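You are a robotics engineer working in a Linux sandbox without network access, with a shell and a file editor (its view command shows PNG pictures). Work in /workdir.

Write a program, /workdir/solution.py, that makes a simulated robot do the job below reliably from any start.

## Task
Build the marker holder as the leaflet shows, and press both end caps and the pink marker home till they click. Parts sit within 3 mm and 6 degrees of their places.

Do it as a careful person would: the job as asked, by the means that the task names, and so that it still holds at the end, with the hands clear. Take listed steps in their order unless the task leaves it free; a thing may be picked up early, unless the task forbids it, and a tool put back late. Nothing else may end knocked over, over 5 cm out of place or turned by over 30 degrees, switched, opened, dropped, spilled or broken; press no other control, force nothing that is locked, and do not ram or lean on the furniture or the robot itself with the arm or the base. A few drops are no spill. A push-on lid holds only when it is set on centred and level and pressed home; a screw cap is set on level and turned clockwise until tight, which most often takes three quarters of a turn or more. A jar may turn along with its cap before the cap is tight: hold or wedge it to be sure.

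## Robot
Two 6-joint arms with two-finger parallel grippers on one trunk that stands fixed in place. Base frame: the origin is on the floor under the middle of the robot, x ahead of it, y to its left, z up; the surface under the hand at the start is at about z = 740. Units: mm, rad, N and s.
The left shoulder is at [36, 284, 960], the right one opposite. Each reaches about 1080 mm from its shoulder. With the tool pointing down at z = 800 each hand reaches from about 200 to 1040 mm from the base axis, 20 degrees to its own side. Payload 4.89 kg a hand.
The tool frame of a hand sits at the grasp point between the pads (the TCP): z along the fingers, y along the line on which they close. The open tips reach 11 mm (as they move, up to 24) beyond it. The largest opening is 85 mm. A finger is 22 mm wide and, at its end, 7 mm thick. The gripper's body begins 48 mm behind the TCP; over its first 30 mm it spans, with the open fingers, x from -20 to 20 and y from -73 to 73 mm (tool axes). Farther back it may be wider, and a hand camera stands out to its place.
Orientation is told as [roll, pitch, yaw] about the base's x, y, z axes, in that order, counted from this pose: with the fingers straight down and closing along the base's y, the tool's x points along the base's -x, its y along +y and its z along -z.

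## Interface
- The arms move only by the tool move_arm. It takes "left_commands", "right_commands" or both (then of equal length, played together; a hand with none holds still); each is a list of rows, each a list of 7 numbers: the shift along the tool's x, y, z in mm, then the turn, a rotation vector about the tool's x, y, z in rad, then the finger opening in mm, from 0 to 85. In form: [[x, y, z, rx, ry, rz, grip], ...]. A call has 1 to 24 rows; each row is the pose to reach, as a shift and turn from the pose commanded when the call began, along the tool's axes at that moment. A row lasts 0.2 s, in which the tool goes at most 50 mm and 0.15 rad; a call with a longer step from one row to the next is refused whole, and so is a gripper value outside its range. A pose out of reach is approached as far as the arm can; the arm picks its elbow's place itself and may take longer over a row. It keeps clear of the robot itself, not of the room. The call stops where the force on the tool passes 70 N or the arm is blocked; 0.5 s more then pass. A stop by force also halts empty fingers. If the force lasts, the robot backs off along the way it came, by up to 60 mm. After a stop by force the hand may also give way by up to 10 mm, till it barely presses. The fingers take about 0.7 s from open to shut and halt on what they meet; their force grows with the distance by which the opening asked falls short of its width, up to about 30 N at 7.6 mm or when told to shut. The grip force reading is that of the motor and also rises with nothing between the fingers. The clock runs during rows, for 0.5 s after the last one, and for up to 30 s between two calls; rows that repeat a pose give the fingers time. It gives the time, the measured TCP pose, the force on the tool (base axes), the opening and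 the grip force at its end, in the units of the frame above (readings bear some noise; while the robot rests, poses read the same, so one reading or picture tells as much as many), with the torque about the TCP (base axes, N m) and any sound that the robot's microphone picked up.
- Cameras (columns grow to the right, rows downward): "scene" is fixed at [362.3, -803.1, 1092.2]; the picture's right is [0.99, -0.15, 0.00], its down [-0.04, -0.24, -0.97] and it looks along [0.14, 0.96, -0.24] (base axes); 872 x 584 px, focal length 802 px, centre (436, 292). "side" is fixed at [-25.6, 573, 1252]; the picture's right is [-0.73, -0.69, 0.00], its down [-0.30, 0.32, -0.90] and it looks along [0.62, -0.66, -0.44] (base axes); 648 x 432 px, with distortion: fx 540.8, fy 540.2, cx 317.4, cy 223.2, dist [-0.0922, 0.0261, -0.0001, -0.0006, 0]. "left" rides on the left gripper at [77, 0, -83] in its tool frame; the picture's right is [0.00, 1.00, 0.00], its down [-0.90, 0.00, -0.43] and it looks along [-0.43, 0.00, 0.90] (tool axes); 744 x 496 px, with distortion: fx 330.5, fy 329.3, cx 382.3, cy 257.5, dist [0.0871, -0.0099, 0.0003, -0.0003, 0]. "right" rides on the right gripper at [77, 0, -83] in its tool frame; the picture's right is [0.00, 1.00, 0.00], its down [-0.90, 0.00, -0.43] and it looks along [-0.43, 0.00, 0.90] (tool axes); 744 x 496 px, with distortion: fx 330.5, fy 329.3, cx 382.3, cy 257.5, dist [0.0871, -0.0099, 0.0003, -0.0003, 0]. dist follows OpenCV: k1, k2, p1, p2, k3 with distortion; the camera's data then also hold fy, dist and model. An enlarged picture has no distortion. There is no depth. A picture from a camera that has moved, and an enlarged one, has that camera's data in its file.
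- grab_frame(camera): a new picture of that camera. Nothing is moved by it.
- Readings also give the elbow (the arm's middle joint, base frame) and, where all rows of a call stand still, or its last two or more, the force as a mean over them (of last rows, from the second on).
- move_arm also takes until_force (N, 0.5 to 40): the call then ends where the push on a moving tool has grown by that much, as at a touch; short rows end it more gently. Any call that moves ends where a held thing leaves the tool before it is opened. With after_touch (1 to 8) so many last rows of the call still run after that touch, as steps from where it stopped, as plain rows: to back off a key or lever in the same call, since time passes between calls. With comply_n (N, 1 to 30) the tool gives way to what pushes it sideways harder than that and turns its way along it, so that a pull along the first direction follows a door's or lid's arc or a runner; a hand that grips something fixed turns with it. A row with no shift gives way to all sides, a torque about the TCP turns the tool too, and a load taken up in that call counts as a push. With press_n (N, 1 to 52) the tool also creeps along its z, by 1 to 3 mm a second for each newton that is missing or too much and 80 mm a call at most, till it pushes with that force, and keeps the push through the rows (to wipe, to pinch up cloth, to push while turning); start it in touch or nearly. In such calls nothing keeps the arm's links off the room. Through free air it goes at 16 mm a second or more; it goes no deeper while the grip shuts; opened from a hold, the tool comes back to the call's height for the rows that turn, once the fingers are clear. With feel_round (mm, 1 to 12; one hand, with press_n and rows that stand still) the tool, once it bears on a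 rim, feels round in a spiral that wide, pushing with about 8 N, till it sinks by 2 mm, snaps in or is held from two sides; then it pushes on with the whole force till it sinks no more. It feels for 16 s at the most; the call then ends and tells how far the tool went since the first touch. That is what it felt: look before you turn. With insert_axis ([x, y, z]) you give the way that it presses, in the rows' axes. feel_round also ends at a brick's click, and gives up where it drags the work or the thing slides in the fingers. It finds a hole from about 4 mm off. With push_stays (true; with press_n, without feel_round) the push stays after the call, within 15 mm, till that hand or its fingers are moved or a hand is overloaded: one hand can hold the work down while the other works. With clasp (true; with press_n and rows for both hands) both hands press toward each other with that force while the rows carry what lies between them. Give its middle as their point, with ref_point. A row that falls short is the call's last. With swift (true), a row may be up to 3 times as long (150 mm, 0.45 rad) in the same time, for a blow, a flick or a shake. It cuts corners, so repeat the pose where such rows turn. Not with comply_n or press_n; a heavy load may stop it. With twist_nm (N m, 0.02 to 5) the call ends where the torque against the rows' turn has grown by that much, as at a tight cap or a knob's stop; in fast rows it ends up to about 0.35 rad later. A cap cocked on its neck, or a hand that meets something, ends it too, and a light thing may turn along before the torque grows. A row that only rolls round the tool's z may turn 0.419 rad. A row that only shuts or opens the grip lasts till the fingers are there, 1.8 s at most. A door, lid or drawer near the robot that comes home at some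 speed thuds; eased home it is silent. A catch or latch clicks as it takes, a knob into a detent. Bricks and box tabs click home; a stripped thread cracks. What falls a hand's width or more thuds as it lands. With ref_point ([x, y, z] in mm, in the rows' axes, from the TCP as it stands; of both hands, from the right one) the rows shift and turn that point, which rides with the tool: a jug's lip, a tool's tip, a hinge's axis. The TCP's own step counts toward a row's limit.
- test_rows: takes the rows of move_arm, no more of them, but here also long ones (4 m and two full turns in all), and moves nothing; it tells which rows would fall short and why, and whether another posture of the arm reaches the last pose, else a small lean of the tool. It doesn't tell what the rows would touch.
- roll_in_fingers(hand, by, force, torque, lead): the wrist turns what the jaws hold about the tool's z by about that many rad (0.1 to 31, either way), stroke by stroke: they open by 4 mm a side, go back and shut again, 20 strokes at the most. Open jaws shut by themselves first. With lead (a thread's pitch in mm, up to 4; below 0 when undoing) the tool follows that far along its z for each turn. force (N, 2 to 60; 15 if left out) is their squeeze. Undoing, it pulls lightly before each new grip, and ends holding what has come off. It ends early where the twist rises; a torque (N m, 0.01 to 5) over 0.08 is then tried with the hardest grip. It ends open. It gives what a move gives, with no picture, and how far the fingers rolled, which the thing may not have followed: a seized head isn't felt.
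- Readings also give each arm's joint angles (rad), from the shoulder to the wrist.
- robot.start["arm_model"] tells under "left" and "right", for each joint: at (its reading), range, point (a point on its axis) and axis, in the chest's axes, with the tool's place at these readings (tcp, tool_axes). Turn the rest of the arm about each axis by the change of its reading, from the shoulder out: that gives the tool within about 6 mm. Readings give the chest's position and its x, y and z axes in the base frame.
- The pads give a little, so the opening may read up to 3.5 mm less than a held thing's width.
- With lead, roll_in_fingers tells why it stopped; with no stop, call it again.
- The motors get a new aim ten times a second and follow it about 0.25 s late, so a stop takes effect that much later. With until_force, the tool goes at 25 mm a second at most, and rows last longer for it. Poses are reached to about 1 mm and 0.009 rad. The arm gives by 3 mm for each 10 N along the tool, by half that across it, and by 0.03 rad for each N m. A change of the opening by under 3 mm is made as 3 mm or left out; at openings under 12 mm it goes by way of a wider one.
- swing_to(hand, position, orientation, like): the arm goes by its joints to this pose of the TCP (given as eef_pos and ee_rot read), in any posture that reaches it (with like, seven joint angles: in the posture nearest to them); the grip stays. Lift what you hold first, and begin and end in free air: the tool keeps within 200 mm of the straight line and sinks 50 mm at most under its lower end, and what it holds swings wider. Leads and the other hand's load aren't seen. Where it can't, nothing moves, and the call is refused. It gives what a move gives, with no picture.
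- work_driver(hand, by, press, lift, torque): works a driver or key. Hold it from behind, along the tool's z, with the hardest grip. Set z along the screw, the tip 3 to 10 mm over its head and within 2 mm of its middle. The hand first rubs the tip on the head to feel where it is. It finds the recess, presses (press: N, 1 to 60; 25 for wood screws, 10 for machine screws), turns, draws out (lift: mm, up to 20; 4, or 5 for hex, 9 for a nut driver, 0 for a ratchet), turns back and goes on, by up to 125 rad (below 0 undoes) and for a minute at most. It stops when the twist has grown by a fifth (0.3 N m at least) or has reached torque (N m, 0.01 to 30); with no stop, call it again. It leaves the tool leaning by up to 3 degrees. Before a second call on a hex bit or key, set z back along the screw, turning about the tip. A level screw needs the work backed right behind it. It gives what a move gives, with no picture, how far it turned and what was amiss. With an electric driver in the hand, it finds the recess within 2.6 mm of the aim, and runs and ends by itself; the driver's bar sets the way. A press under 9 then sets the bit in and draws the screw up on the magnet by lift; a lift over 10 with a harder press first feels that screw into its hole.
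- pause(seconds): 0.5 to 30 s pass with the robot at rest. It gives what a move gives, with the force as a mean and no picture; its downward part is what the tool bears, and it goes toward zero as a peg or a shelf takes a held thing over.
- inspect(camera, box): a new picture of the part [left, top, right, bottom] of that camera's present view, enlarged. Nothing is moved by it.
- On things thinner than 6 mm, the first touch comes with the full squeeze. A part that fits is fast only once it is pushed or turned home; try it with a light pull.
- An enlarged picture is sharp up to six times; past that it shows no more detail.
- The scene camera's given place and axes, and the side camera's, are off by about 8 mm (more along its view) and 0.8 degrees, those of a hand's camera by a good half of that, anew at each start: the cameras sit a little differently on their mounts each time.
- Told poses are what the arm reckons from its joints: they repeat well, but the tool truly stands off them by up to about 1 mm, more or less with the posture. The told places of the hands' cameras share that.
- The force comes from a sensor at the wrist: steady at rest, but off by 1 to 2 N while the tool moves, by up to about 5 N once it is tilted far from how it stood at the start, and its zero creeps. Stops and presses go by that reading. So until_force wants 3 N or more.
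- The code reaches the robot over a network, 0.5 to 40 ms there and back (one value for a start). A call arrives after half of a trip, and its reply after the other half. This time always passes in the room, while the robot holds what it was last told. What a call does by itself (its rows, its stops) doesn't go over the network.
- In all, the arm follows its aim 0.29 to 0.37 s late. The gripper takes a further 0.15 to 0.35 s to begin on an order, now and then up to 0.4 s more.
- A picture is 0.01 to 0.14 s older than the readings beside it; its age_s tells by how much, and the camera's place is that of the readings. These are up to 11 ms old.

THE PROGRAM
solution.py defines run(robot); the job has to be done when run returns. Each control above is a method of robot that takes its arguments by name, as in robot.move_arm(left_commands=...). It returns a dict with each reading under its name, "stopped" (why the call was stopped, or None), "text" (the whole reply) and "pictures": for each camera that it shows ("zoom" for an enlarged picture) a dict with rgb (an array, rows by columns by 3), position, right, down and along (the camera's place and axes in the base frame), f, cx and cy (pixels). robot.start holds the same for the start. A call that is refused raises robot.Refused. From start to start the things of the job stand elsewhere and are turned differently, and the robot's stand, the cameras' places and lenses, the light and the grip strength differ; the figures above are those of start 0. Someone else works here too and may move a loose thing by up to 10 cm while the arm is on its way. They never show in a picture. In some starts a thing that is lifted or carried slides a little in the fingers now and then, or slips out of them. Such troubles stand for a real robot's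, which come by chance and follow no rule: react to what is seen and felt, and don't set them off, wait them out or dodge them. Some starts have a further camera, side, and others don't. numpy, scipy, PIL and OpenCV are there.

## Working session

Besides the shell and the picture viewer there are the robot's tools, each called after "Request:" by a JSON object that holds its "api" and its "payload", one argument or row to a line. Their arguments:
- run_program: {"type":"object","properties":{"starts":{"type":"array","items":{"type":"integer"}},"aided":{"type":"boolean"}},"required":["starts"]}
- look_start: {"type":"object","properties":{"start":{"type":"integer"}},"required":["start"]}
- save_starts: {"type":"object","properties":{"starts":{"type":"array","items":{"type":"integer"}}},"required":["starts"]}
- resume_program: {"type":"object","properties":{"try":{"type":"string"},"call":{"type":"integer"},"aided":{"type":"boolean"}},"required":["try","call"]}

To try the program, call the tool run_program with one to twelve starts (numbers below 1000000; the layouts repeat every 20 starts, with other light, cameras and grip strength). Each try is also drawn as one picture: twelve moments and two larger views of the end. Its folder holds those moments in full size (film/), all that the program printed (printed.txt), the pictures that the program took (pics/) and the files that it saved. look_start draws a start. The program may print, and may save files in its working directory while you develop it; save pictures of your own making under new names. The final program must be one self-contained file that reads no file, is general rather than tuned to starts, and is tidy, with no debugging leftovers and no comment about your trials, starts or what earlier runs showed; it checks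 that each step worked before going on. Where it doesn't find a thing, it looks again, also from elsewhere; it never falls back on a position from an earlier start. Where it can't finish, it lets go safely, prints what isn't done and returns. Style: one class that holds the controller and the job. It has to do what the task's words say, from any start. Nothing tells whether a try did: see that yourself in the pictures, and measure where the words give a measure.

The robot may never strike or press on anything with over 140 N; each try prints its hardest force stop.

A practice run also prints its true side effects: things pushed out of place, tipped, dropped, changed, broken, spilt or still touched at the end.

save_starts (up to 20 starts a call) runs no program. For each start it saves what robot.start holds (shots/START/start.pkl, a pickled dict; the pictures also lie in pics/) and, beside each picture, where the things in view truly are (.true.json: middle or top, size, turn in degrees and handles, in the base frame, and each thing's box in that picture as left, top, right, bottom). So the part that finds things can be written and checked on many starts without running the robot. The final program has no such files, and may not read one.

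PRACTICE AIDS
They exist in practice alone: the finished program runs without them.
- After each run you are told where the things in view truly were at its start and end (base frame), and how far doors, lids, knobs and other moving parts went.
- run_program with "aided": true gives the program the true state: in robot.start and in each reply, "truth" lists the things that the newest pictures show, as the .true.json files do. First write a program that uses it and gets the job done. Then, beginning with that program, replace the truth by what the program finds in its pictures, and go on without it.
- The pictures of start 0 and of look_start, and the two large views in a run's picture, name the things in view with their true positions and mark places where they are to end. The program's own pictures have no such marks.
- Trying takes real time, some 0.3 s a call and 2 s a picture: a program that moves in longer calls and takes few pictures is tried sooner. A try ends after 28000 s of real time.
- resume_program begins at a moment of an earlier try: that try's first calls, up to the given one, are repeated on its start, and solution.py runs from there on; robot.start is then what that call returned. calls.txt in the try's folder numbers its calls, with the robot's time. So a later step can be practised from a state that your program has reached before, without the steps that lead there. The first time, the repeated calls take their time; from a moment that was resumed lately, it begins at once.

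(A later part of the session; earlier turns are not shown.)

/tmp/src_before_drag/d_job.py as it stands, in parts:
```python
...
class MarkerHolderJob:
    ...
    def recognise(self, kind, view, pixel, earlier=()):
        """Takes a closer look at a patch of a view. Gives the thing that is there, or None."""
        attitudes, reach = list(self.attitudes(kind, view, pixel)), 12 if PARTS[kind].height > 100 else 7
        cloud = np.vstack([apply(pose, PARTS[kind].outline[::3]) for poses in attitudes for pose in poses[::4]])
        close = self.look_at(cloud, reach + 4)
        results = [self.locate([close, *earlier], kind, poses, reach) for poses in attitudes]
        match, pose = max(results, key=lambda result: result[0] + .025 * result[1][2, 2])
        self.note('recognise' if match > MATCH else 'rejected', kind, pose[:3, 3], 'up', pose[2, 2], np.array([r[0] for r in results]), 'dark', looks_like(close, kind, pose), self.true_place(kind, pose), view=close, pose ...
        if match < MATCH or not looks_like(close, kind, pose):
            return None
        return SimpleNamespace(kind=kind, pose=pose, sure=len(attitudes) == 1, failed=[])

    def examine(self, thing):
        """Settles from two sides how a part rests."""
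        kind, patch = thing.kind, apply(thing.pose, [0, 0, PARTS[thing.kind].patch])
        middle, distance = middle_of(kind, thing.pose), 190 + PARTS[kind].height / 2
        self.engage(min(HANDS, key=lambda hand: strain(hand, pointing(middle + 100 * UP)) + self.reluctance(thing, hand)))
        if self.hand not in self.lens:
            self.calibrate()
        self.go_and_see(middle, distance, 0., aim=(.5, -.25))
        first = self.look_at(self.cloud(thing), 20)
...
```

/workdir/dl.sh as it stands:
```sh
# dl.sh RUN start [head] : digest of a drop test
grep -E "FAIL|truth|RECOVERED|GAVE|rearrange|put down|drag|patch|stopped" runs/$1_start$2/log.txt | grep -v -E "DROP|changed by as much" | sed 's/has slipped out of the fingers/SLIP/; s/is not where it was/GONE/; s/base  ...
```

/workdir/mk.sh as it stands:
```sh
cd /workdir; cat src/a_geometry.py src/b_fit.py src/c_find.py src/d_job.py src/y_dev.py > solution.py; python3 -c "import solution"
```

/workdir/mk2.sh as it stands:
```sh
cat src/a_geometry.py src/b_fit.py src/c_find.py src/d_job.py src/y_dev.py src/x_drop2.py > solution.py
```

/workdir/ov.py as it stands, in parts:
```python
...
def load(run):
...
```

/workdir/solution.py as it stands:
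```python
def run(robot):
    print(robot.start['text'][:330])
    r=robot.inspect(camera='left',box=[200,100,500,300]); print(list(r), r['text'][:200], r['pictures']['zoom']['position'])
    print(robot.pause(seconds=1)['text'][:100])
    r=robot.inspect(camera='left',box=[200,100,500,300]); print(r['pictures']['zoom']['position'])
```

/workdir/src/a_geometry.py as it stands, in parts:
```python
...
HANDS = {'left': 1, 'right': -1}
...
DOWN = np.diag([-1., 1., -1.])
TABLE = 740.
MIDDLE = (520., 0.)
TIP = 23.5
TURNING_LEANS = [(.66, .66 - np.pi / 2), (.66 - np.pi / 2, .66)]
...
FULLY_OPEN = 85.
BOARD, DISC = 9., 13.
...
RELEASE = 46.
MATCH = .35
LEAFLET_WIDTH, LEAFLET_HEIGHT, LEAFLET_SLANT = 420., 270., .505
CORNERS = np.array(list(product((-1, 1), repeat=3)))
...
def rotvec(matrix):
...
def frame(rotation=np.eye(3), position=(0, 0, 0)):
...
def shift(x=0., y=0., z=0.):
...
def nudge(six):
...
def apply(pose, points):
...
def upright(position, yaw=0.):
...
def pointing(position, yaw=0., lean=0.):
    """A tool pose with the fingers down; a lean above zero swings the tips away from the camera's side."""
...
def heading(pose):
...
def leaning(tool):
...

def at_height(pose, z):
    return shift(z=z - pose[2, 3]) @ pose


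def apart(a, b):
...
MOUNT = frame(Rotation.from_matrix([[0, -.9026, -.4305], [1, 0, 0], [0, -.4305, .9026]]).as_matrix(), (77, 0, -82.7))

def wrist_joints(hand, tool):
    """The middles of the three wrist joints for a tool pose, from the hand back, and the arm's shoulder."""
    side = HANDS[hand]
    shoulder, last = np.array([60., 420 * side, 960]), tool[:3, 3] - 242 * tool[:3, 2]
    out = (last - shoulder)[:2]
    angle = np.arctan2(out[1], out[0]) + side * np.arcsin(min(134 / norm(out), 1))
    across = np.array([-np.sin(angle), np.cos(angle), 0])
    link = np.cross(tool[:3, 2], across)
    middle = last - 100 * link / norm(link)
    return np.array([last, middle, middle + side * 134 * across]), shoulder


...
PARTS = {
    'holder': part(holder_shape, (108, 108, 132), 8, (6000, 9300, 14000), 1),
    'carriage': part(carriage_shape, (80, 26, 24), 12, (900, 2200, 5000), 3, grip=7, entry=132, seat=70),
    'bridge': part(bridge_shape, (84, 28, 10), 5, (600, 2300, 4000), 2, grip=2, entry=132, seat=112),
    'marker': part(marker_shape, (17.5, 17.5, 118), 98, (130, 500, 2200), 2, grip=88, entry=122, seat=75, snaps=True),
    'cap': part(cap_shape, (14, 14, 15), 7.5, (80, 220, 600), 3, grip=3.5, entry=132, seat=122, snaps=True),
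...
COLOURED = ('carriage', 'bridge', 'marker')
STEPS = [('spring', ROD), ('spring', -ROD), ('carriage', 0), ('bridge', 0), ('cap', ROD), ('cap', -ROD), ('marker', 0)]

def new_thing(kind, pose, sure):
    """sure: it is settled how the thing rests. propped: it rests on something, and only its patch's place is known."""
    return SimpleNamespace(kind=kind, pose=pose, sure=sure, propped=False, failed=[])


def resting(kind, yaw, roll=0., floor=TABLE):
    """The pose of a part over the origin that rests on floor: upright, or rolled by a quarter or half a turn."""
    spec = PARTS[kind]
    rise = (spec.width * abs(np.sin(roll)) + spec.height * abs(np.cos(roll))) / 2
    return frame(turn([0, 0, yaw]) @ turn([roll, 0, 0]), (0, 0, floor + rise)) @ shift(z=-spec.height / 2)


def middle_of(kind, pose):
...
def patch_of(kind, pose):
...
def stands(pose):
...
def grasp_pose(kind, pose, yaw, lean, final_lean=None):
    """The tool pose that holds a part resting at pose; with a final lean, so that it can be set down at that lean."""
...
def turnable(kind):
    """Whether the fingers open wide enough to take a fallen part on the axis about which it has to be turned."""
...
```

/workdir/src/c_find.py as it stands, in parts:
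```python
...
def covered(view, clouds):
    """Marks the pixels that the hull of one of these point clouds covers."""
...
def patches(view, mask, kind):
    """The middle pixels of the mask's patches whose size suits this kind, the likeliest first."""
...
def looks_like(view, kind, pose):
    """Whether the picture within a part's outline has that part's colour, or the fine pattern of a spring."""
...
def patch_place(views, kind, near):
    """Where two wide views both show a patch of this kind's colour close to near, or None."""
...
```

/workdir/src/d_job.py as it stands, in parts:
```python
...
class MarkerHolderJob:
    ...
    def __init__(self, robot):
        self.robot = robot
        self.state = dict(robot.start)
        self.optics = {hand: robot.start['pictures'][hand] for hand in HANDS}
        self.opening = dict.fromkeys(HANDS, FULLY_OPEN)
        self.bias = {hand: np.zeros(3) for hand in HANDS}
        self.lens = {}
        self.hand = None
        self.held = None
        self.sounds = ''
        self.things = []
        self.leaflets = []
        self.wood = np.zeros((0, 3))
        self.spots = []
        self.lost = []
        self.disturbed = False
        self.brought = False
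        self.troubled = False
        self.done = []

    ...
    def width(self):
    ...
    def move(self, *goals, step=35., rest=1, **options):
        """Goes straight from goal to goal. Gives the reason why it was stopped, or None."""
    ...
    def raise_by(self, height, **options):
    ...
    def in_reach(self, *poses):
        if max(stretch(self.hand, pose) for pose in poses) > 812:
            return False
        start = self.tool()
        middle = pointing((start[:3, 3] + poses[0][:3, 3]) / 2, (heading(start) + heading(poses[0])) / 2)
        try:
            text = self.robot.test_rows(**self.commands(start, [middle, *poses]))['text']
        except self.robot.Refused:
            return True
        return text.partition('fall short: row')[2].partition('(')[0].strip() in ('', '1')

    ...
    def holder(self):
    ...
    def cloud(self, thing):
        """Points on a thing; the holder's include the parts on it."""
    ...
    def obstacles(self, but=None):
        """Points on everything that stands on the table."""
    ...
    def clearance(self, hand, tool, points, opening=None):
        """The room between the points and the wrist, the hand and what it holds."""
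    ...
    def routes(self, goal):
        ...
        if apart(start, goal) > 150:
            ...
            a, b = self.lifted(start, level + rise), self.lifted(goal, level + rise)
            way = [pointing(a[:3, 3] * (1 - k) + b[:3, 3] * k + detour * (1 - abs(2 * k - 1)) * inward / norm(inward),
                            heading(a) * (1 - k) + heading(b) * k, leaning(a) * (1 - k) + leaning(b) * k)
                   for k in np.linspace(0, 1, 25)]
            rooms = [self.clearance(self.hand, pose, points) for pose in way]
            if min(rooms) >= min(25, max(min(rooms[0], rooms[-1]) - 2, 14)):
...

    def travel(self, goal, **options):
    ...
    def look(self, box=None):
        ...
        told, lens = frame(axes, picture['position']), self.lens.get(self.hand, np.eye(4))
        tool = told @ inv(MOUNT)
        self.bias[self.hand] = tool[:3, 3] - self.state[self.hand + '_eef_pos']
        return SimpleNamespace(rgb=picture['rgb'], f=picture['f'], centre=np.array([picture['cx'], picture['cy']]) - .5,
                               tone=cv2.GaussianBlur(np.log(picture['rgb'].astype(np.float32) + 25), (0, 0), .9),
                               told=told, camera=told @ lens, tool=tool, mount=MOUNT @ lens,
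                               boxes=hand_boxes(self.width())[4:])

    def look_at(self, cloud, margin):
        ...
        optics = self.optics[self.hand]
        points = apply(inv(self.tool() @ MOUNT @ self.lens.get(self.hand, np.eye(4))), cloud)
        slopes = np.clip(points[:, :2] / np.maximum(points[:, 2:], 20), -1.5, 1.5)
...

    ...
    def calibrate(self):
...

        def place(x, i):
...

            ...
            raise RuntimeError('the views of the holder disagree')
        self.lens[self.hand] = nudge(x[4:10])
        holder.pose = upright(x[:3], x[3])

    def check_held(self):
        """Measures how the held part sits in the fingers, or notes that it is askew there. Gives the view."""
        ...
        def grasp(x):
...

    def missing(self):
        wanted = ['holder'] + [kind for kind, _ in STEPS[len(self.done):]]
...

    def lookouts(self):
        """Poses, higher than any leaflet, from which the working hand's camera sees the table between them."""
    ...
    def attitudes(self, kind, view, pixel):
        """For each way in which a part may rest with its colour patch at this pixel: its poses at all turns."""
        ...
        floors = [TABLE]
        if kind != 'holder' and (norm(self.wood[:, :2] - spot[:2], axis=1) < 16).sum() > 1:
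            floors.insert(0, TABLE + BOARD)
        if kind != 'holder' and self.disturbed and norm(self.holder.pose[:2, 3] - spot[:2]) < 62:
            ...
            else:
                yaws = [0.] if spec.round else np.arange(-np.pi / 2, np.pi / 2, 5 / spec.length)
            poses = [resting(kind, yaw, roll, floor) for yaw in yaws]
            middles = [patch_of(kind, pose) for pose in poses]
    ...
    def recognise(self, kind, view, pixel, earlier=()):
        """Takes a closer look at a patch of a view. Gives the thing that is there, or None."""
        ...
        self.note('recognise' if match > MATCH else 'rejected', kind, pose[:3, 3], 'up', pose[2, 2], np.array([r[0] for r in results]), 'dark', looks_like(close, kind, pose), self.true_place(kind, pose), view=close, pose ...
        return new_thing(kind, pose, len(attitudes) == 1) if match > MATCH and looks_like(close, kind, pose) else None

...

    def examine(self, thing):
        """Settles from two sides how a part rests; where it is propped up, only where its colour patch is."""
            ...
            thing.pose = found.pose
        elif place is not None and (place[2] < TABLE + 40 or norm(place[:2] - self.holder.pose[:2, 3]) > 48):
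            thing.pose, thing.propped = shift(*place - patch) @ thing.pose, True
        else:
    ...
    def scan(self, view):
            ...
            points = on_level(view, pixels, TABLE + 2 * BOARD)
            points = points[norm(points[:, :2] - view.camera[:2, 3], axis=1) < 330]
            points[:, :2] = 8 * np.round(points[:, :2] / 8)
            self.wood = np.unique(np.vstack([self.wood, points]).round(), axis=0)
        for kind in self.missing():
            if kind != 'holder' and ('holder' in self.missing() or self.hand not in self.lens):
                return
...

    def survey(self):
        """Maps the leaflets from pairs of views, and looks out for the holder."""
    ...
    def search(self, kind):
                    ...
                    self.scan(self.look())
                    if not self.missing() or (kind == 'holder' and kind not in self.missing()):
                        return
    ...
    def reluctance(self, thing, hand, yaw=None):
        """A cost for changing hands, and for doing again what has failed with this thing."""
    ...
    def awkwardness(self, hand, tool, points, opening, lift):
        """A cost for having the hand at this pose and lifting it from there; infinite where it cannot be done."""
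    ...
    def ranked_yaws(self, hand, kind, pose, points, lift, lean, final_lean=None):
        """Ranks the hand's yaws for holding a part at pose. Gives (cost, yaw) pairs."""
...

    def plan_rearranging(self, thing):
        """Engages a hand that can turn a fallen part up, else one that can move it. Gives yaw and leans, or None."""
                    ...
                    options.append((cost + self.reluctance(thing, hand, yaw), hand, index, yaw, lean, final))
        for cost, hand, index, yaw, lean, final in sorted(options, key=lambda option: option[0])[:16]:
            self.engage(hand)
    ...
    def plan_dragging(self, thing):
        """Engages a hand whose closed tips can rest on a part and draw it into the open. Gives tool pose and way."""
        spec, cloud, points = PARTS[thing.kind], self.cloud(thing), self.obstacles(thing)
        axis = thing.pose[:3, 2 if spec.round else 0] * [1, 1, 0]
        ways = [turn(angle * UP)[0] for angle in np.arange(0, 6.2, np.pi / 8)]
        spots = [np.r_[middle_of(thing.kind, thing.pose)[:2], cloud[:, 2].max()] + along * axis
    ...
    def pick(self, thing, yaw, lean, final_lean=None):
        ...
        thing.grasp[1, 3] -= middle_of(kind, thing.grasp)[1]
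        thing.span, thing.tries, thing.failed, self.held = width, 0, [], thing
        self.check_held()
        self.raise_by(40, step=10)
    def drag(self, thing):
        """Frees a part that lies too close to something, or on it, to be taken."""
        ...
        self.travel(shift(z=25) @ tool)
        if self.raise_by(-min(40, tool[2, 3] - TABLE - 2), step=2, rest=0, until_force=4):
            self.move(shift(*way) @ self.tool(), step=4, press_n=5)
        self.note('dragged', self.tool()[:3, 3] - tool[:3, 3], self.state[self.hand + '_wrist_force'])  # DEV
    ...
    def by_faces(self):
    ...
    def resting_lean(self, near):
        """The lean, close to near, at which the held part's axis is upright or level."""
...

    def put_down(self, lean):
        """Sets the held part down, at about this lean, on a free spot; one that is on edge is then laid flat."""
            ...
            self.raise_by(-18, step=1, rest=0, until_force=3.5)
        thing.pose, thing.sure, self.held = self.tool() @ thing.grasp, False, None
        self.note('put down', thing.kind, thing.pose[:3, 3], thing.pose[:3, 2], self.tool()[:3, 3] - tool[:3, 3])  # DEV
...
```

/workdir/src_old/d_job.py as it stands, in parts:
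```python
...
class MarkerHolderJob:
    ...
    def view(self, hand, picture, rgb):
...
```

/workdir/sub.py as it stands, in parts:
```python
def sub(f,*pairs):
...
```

```bash
cd /workdir; sh mk.sh; python3 - <<'EOF'
import pickle,glob,numpy as np
from solution import *
np.set_printoptions(precision=1,suppress=True,linewidth=200)
for s in [2,22,102, 105, 108, 110, 116, 117, 118, 119, 120, 121, 122, 123, 124, 126, 142, 162]:
    st=pickle.load(open(f'shots/{s}/start.pkl','rb'))
    out=[]
    for h in HANDS:
        p=st['pictures'][h]
        R=Rotation.from_euler('xyz',st[h+'_ee_rot']).as_matrix()@DOWN
        m=inv(frame(R,st[h+'_eef_pos']))@frame(np.transpose([p[n] for n in('right','down','along')]),p['position'])
        out.append(np.r_[m[:3,3],np.degrees(rotvec(MOUNT[:3,:3].T@m[:3,:3]))])
    print(s,*out,st['left_eef_pos'],st['chest position'])
EOF
```

```text
2 [ 78.2   0.4 -82.6  -0.    0.1  -0.1] [ 76.7  -0.4 -82.9   0.    0.1  -0.1] [619.1, 296.3, 1094.6] [-0.1, -0.2, 960.2]
22 [ 77.5   1.5 -82.4  -0.1  -0.   -0. ] [ 77.3  -0.6 -82.7  -0.   -0.    0. ] [607.4, 251.4, 1016.1] [0.1, -0.1, 960.1]
102 [ 75.4   0.2 -82.7  -0.1  -0.   -0.1] [ 77.    0.2 -82.5  -0.   -0.1  -0.1] [640.6, 237.6, 1030.7] [0.2, -0.0, 960.0]
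105 [ 76.6   1.2 -82.2  -0.    0.   -0.1] [ 77.   -0.  -82.9  -0.   -0.   -0.1] [553.5, 85.7, 1019.5] [-0.1, 0.1, 960.1]
108 [ 76.4  -1.4 -82.6  -0.    0.   -0. ] [ 76.6   0.3 -82.7  -0.    0.   -0.1] [537.8, 158.0, 1053.8] [-0.1, -0.2, 960.0]
110 [ 77.7  -0.9 -82.6   0.1   0.   -0. ] [ 77.   -0.2 -82.5   0.    0.    0. ] [570.6, 203.5, 1072.3] [-0.0, 0.0, 960.2]
116 [ 77.8  -0.9 -82.5  -0.    0.    0.1] [ 76.5  -0.1 -83.    0.1   0.    0. ] [654.8, 225.1, 1062.5] [0.1, 0.1, 959.8]
117 [ 77.1   1.7 -82.5   0.   -0.1   0. ] [ 77.3  -0.4 -82.8   0.1  -0.   -0. ] [536.5, 161.9, 1017.8] [0.0, 0.1, 960.1]
118 [ 75.8   0.7 -82.6  -0.   -0.   -0. ] [ 77.    0.4 -82.7   0.   -0.   -0. ] [543.4, 137.3, 1079.2] [-0.0, -0.1, 960.2]
119 [ 75.1   0.  -82.4   0.1   0.1   0. ] [ 77.1   0.7 -82.6   0.1   0.1   0. ] [644.8, 326.6, 1095.9] [-0.0, -0.1, 960.2]
120 [ 76.6   1.4 -82.5   0.1  -0.    0.1] [ 77.7   0.  -82.7   0.1  -0.    0.1] [597.7, 209.1, 995.4] [0.0, -0.2, 960.1]
121 [ 76.2  -1.2 -82.6  -0.1  -0.   -0. ] [ 76.4   0.2 -82.5  -0.    0.   -0. ] [645.4, 41.3, 1000.9] [-0.0, -0.1, 960.1]
122 [ 72.9  -1.5 -75.5  -0.    0.1  -0.1] [ 77.3   0.  -82.6   0.    0.1  -0.1] [676.7, 297.2, 991.1] [0.0, 0.0, 959.9]
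123 [ 76.    1.2 -82.8   0.1  -0.    0.1] [ 77.2  -0.2 -82.9   0.1   0.    0. ] [538.8, 155.2, 1062.2] [0.0, 0.3, 960.0]
124 [ 78.2   0.6 -82.5  -0.   -0.1  -0. ] [ 76.9  -0.6 -82.9  -0.   -0.1  -0. ] [646.5, 325.4, 1051.5] [-0.0, 0.1, 959.8]
126 [ 77.2   1.1 -83.    0.1   0.1  -0.1] [ 77.2  -0.5 -82.6   0.1   0.1  -0.1] [651.4, 237.4, 1033.2] [-0.0, 0.0, 960.0]
142 [ 78.    0.5 -82.6   0.1  -0.    0.1] [ 76.7  -0.3 -83.    0.1   0.    0.1] [701.8, 302.1, 997.3] [0.1, -0.1, 960.1]
162 [ 75.6  -1.1 -82.7   0.1  -0.   -0. ] [ 76.8   0.4 -82.7   0.1   0.   -0. ] [522.0, 204.4, 1037.3] [0.0, -0.1, 960.0]
```

```bash
cd /workdir
python3 - <<'EOF'
from sub import sub
sub('src/a_geometry.py',
"MATCH = .35\n", "MATCH, GOOD_MATCH = .35, .5\n",
('def new_thing(', 'def resting('),
'''def new_thing(kind, pose, match, sure):
    """sure: it is settled how the thing rests. propped: it rests on something, and only its patch's place is known."""
    return SimpleNamespace(kind=kind, pose=pose, match=match, sure=sure, propped=False, failed=[])


''',
"def wrist_joints(", '''def told_mount(start, hand):
    """The camera's place on a hand as it is told: in some stands it sits farther out along its view."""
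    height = start['pictures'][hand]['position'][2] - start[hand + '_eef_pos'][2]
    usual = Rotation.from_euler('xyz', start[hand + '_ee_rot']).as_matrix() @ DOWN @ MOUNT[:3]
    return MOUNT @ shift(z=(height - usual[2, 3]) / usual[2, 2])


def wrist_joints(''')
sub('src/d_job.py',
"        self.lens = {}\n", "        self.mount = {hand: told_mount(robot.start, hand) for hand in HANDS}\n        self.lens = {}\n",
"        self.spots = []\n", "        self.spots = []\n        self.used = []\n        self.facing = 0.\n",
"""        middle = pointing((start[:3, 3] + poses[0][:3, 3]) / 2, (heading(start) + heading(poses[0])) / 2)
""", """        middle = between(start, poses[0], .5)
""",
"""            way = [pointing(a[:3, 3] * (1 - k) + b[:3, 3] * k + detour * (1 - abs(2 * k - 1)) * inward / norm(inward),
                            heading(a) * (1 - k) + heading(b) * k, leaning(a) * (1 - k) + leaning(b) * k)
                   for k in np.linspace(0, 1, 25)]
""", """            way = [shift(*detour * (1 - abs(2 * k - 1)) * inward / norm(inward)) @ between(a, b, k)
                   for k in np.linspace(0, 1, 25)]
""",
"        tool = told @ inv(MOUNT)\n", "        tool = told @ inv(self.mount[self.hand])\n",
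"mount=MOUNT @ lens,", "mount=self.mount[self.hand] @ lens,",
"inv(self.tool() @ MOUNT @ self.lens", "inv(self.tool() @ self.mount[self.hand] @ self.lens",
"""        self.lens[self.hand] = nudge(x[4:10])
        holder.pose = upright(x[:3], x[3])
""", """        self.lens[self.hand] = nudge(x[4:10])
        holder.pose, holder.match, self.facing = upright(x[:3], x[3]), 1., x[3]
""",
('    def missing(self):', '    def lookouts('),
'''    def wanted(self, kind):
        return (kind == 'holder') + sum(kind == other for other, _ in STEPS[len(self.done):])

    def missing(self, match=0.):
        """The kinds of which too few things are known with at least this match."""
        found = [thing.kind for thing in self.things if thing.match >= match]
        return [kind for kind in PARTS if found.count(kind) < self.wanted(kind)]

    def admit(self, found):
        """Keeps the best sightings of a kind, as many as are wanted; none from where it has been lost again and again."""
        kind, kept = found.kind, []
        if sum(norm(middle_of(kind, found.pose) - place) < 10 for place in self.lost) > 2:
            return
        for thing in sorted([thing for thing in self.things if thing.kind == kind] + [found], key=lambda thing: -thing.match):
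            if all(norm(middle_of(kind, thing.pose) - middle_of(kind, other.pose)) > 12 for other in kept):
                kept.append(thing)
        self.things = [thing for thing in self.things if thing.kind != kind] + kept[:self.wanted(kind)]
        if found.match > GOOD_MATCH:
            self.spots.append(middle_of(kind, found.pose)[:2])

    def near_loss(self, point):
        return any(norm((point - place)[:2]) < 200 for place in self.lost)

''',
"""        if kind != 'holder' and (norm(self.wood[:, :2] - spot[:2], axis=1) < 16).sum() > 1:
""", """        if kind == 'marker' or (kind != 'holder' and (norm(self.wood[:, :2] - spot[:2], axis=1) < 16).sum() > 1):
""",
"np.arange(-np.pi / 2, np.pi / 2, 5 / spec.length)\n", "self.facing + np.arange(-np.pi / 2, np.pi / 2, 5 / spec.length)\n",
('        return new_thing(kind, pose, len(attitudes) == 1)', '    def examine('),
'''        if match < MATCH or not looks_like(close, kind, pose):
            return None
        if apart(pose, close.camera) > 360:
            return new_thing(kind, pose, min(match, GOOD_MATCH - .05), False)
        return new_thing(kind, pose, match, len(attitudes) == 1)

    def suspect(self, kind, view, pixel):
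        """Takes a coloured patch near to where a part was lost for that part, though its shape does not fit well."""
        pose = list(self.attitudes(kind, view, pixel))[-1][0]
        return new_thing(kind, pose, GOOD_MATCH, False) if kind in COLOURED and self.near_loss(patch_of(kind, pose)) else None

''',
"""        elif place is not None and (place[2] < TABLE + 40 or norm(place[:2] - self.holder.pose[:2, 3]) > 48):
""", """        elif place is not None and self.near_loss(place) and not (
                place[2] > TABLE + 40 and norm(place[:2] - self.holder.pose[:2, 3]) < 48):
""",
"axis=1) < 330]", "axis=1) < 400]",
("        for kind in self.missing():\n            if kind != 'holder' and ('holder'", '    def survey('),
'''        for kind in self.missing(GOOD_MATCH):
            if kind != 'holder' and ('holder' in self.missing() or self.hand not in self.lens):
                return
            known = [self.cloud(thing) for thing in self.things
                     if kind not in COLOURED and (thing.kind != kind or thing.match > GOOD_MATCH)]
            known = cv2.dilate(covered(view, known).astype(np.uint8), np.ones((7, 7), np.uint8))
            for pixel in patches(view, masks[kind] & area & (known == 0), kind)[:6]:
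                if kind in self.missing(GOOD_MATCH + .01):
                    for found in filter(None, (self.recognise(kind, view, pixel), self.suspect(kind, view, pixel))):
                        self.admit(found)

''',
"if not self.missing() or (kind == 'holder' and kind not in self.missing()):",
"if not self.missing(GOOD_MATCH) or (kind == 'holder' and kind not in self.missing(GOOD_MATCH)):",
('    def plan_rearranging(', '        for cost, hand, index, yaw, lean, final in sorted'),
'''    def turning_grasps(self, hand, kind, pose, points):
        """Cost, yaw, lean and final lean of the grasps with which a hand can give a fallen part a quarter turn up."""
        for lean, final in TURNING_LEANS if turnable(kind) and not stands(pose) else ():
            for cost, yaw in self.ranked_yaws(hand, kind, pose, points, 60, lean, final):
                axis = pointing((0, 0, 0), yaw, lean)[:3, :3].T @ pose[:3, 2]
                if pointing((0, 0, 0), 0, final)[2, :3] @ axis > pose[2, 2] + .5:
                    yield cost, yaw, lean, final

    def plan_rearranging(self, thing):
        """Engages a hand that can turn a fallen part up, else one that can move it. Gives yaw and leans, or None."""
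        kind, points, options = thing.kind, self.obstacles(thing), []
        poses = [thing.pose]
        if kind == 'spring' and not stands(thing.pose):
            poses.append(thing.pose @ frame(DOWN, (0, 0, PARTS[kind].height)))
        for hand, (index, pose) in product(HANDS, enumerate(poses)):
            grasps = [(cost + 6 + 3 * abs(lean), yaw, lean, None) for lean in (0, .25, -.25, .5, -.5)
                      for cost, yaw in self.ranked_yaws(hand, kind, pose, points, 60, lean)]
            options += [(cost + self.reluctance(thing, hand, yaw), hand, index, yaw, lean, final)
                        for cost, yaw, lean, final in [*grasps, *self.turning_grasps(hand, kind, pose, points)]]
''',
"""        spec, cloud, points = PARTS[thing.kind], self.cloud(thing), self.obstacles(thing)
""", """        spec, cloud, points = PARTS[thing.kind], self.cloud(thing), self.obstacles(thing)
        points[:len(self.wood), 2] = TABLE + BOARD - 2
""",
"""        if self.raise_by(-min(40, tool[2, 3] - TABLE - 2), step=2, rest=0, until_force=4):
            self.move(""", """        touched = self.raise_by(-min(40, tool[2, 3] - TABLE - 2), step=2, rest=0, until_force=4)
        if touched and (thing.propped or self.tool()[2, 3] < tool[2, 3] + 6):
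            self.move(""",
"        thing.span, thing.tries, thing.failed, self.held = width, 0, [], thing\n",
"        thing.span, thing.tries, thing.failed, thing.match, self.held = width, 0, [], 1., thing\n",
('    def put_down(self, lean):', '        thing.pose, thing.sure, self.held = self.tool() @ thing.grasp, False, None'),
'''    def plan_putting_down(self, lean, opening):
        """A tool pose that sets the held part on a free spot between the others, from where it can be turned up."""
        thing, points = self.held, self.obstacles()
        spots = np.unique(np.round([(a + b) / 40 for a, b in product(self.spots, repeat=2)]) * 20, axis=0)
        room = cdist(spots, points[points[:, 2] < TABLE + 140, :2]).min(1)
        costs = np.maximum(110 - room, 0) / 15 + np.abs(spots - MIDDLE) @ [.004, .008]
        costs += sum(2 * (norm(spots - spot, axis=1) < 45) for spot in self.used)
        options = []
        for index, yaw in product(np.argsort(costs)[:12], np.arange(-1.6, 1.7, .4)):
            tool = pointing((0, 0, 0), yaw, lean)
            pose = tool @ thing.grasp
            lowest = apply(pose, PARTS[thing.kind].outline)[:, 2].min()
            tool[:3, 3] = np.r_[spots[index] - middle_of(thing.kind, pose)[:2], TABLE + .7 - lowest]
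            cost = costs[index] + self.awkwardness(self.hand, tool, points, opening, 60) + 2 * pose[0, 2]
            if cost < np.inf and self.clearance(self.hand, tool, points) > 8:
                options.append((cost, tool))
        reachable = []
        for _, tool in sorted(options, key=lambda option: option[0])[:30]:
            if self.in_reach(shift(z=60) @ tool, tool):
                reachable.append(tool)
                pose = tool @ thing.grasp
                turns = (grasp_pose(thing.kind, pose, *grasp[1:]) for grasp in self.turning_grasps(self.hand, thing.kind, pose, points))
                if stands(pose) or not turnable(thing.kind) or any(self.in_reach(shift(z=60) @ turn, turn) for turn in turns):
                    return tool
        if not reachable:
            raise RuntimeError('there is no place to set the %s down' % thing.kind)
        return reachable[0]

    def put_down(self, lean):
        """Sets the held part down at about this lean; one that is on edge is then laid flat."""
        thing, spec = self.held, PARTS[self.held.kind]
        self.check_held()
        on_edge = self.by_faces()
        opening = min(self.width() + (40 if on_edge else 20), FULLY_OPEN)
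        tool = self.plan_putting_down(self.resting_lean(lean), opening)
        self.used.append(middle_of(thing.kind, tool @ thing.grasp)[:2])
        self.travel(shift(z=40) @ tool)
        self.check_held()
        self.move(shift(z=35) @ pointing(tool[:3, 3], heading(tool), self.resting_lean(lean)))
        tips = apply(self.tool(), [0, 0, TIP])[2] - TABLE
        touched = self.raise_by(-27, step=3, rest=0, until_force=5) or self.raise_by(24 - tips, step=1, rest=0, until_force=3.5)
        if not touched or self.tool()[2, 3] > tool[2, 3] + 14:
            raise RuntimeError('the %s does not come to rest on the table there' % thing.kind)
''')
sub('src/a_geometry.py',
"def at_height(", '''def between(a, b, share):
    """The tool pose at this share of the way from a to b."""
    start, end = (np.r_[tool[:3, 3], heading(tool), leaning(tool)] for tool in (a, b))
    *position, yaw, lean = start + share * (end - start)
    return pointing(position, yaw, lean)


def at_height(''')
EOF
sh mk2.sh; python3 - <<'EOF'
import pickle,numpy as np
from solution import *
for s in (2,122,126): 
    st=pickle.load(open(f'shots/{s}/start.pkl','rb')); print([told_mount(st,h)[:3,3].round(1) for h in HANDS])
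EOF
```

```text
[array([ 77. ,   0. , -82.6]), array([ 77.1,  -0. , -82.9])]
[array([ 73.6,   0. , -75.5]), array([ 77. ,   0. , -82.6])]
[array([ 77.1,  -0. , -83. ]), array([ 76.9,   0. , -82.6])]
```

```bash
cd /workdir; sh mk.sh
```

```text
(no output)
```

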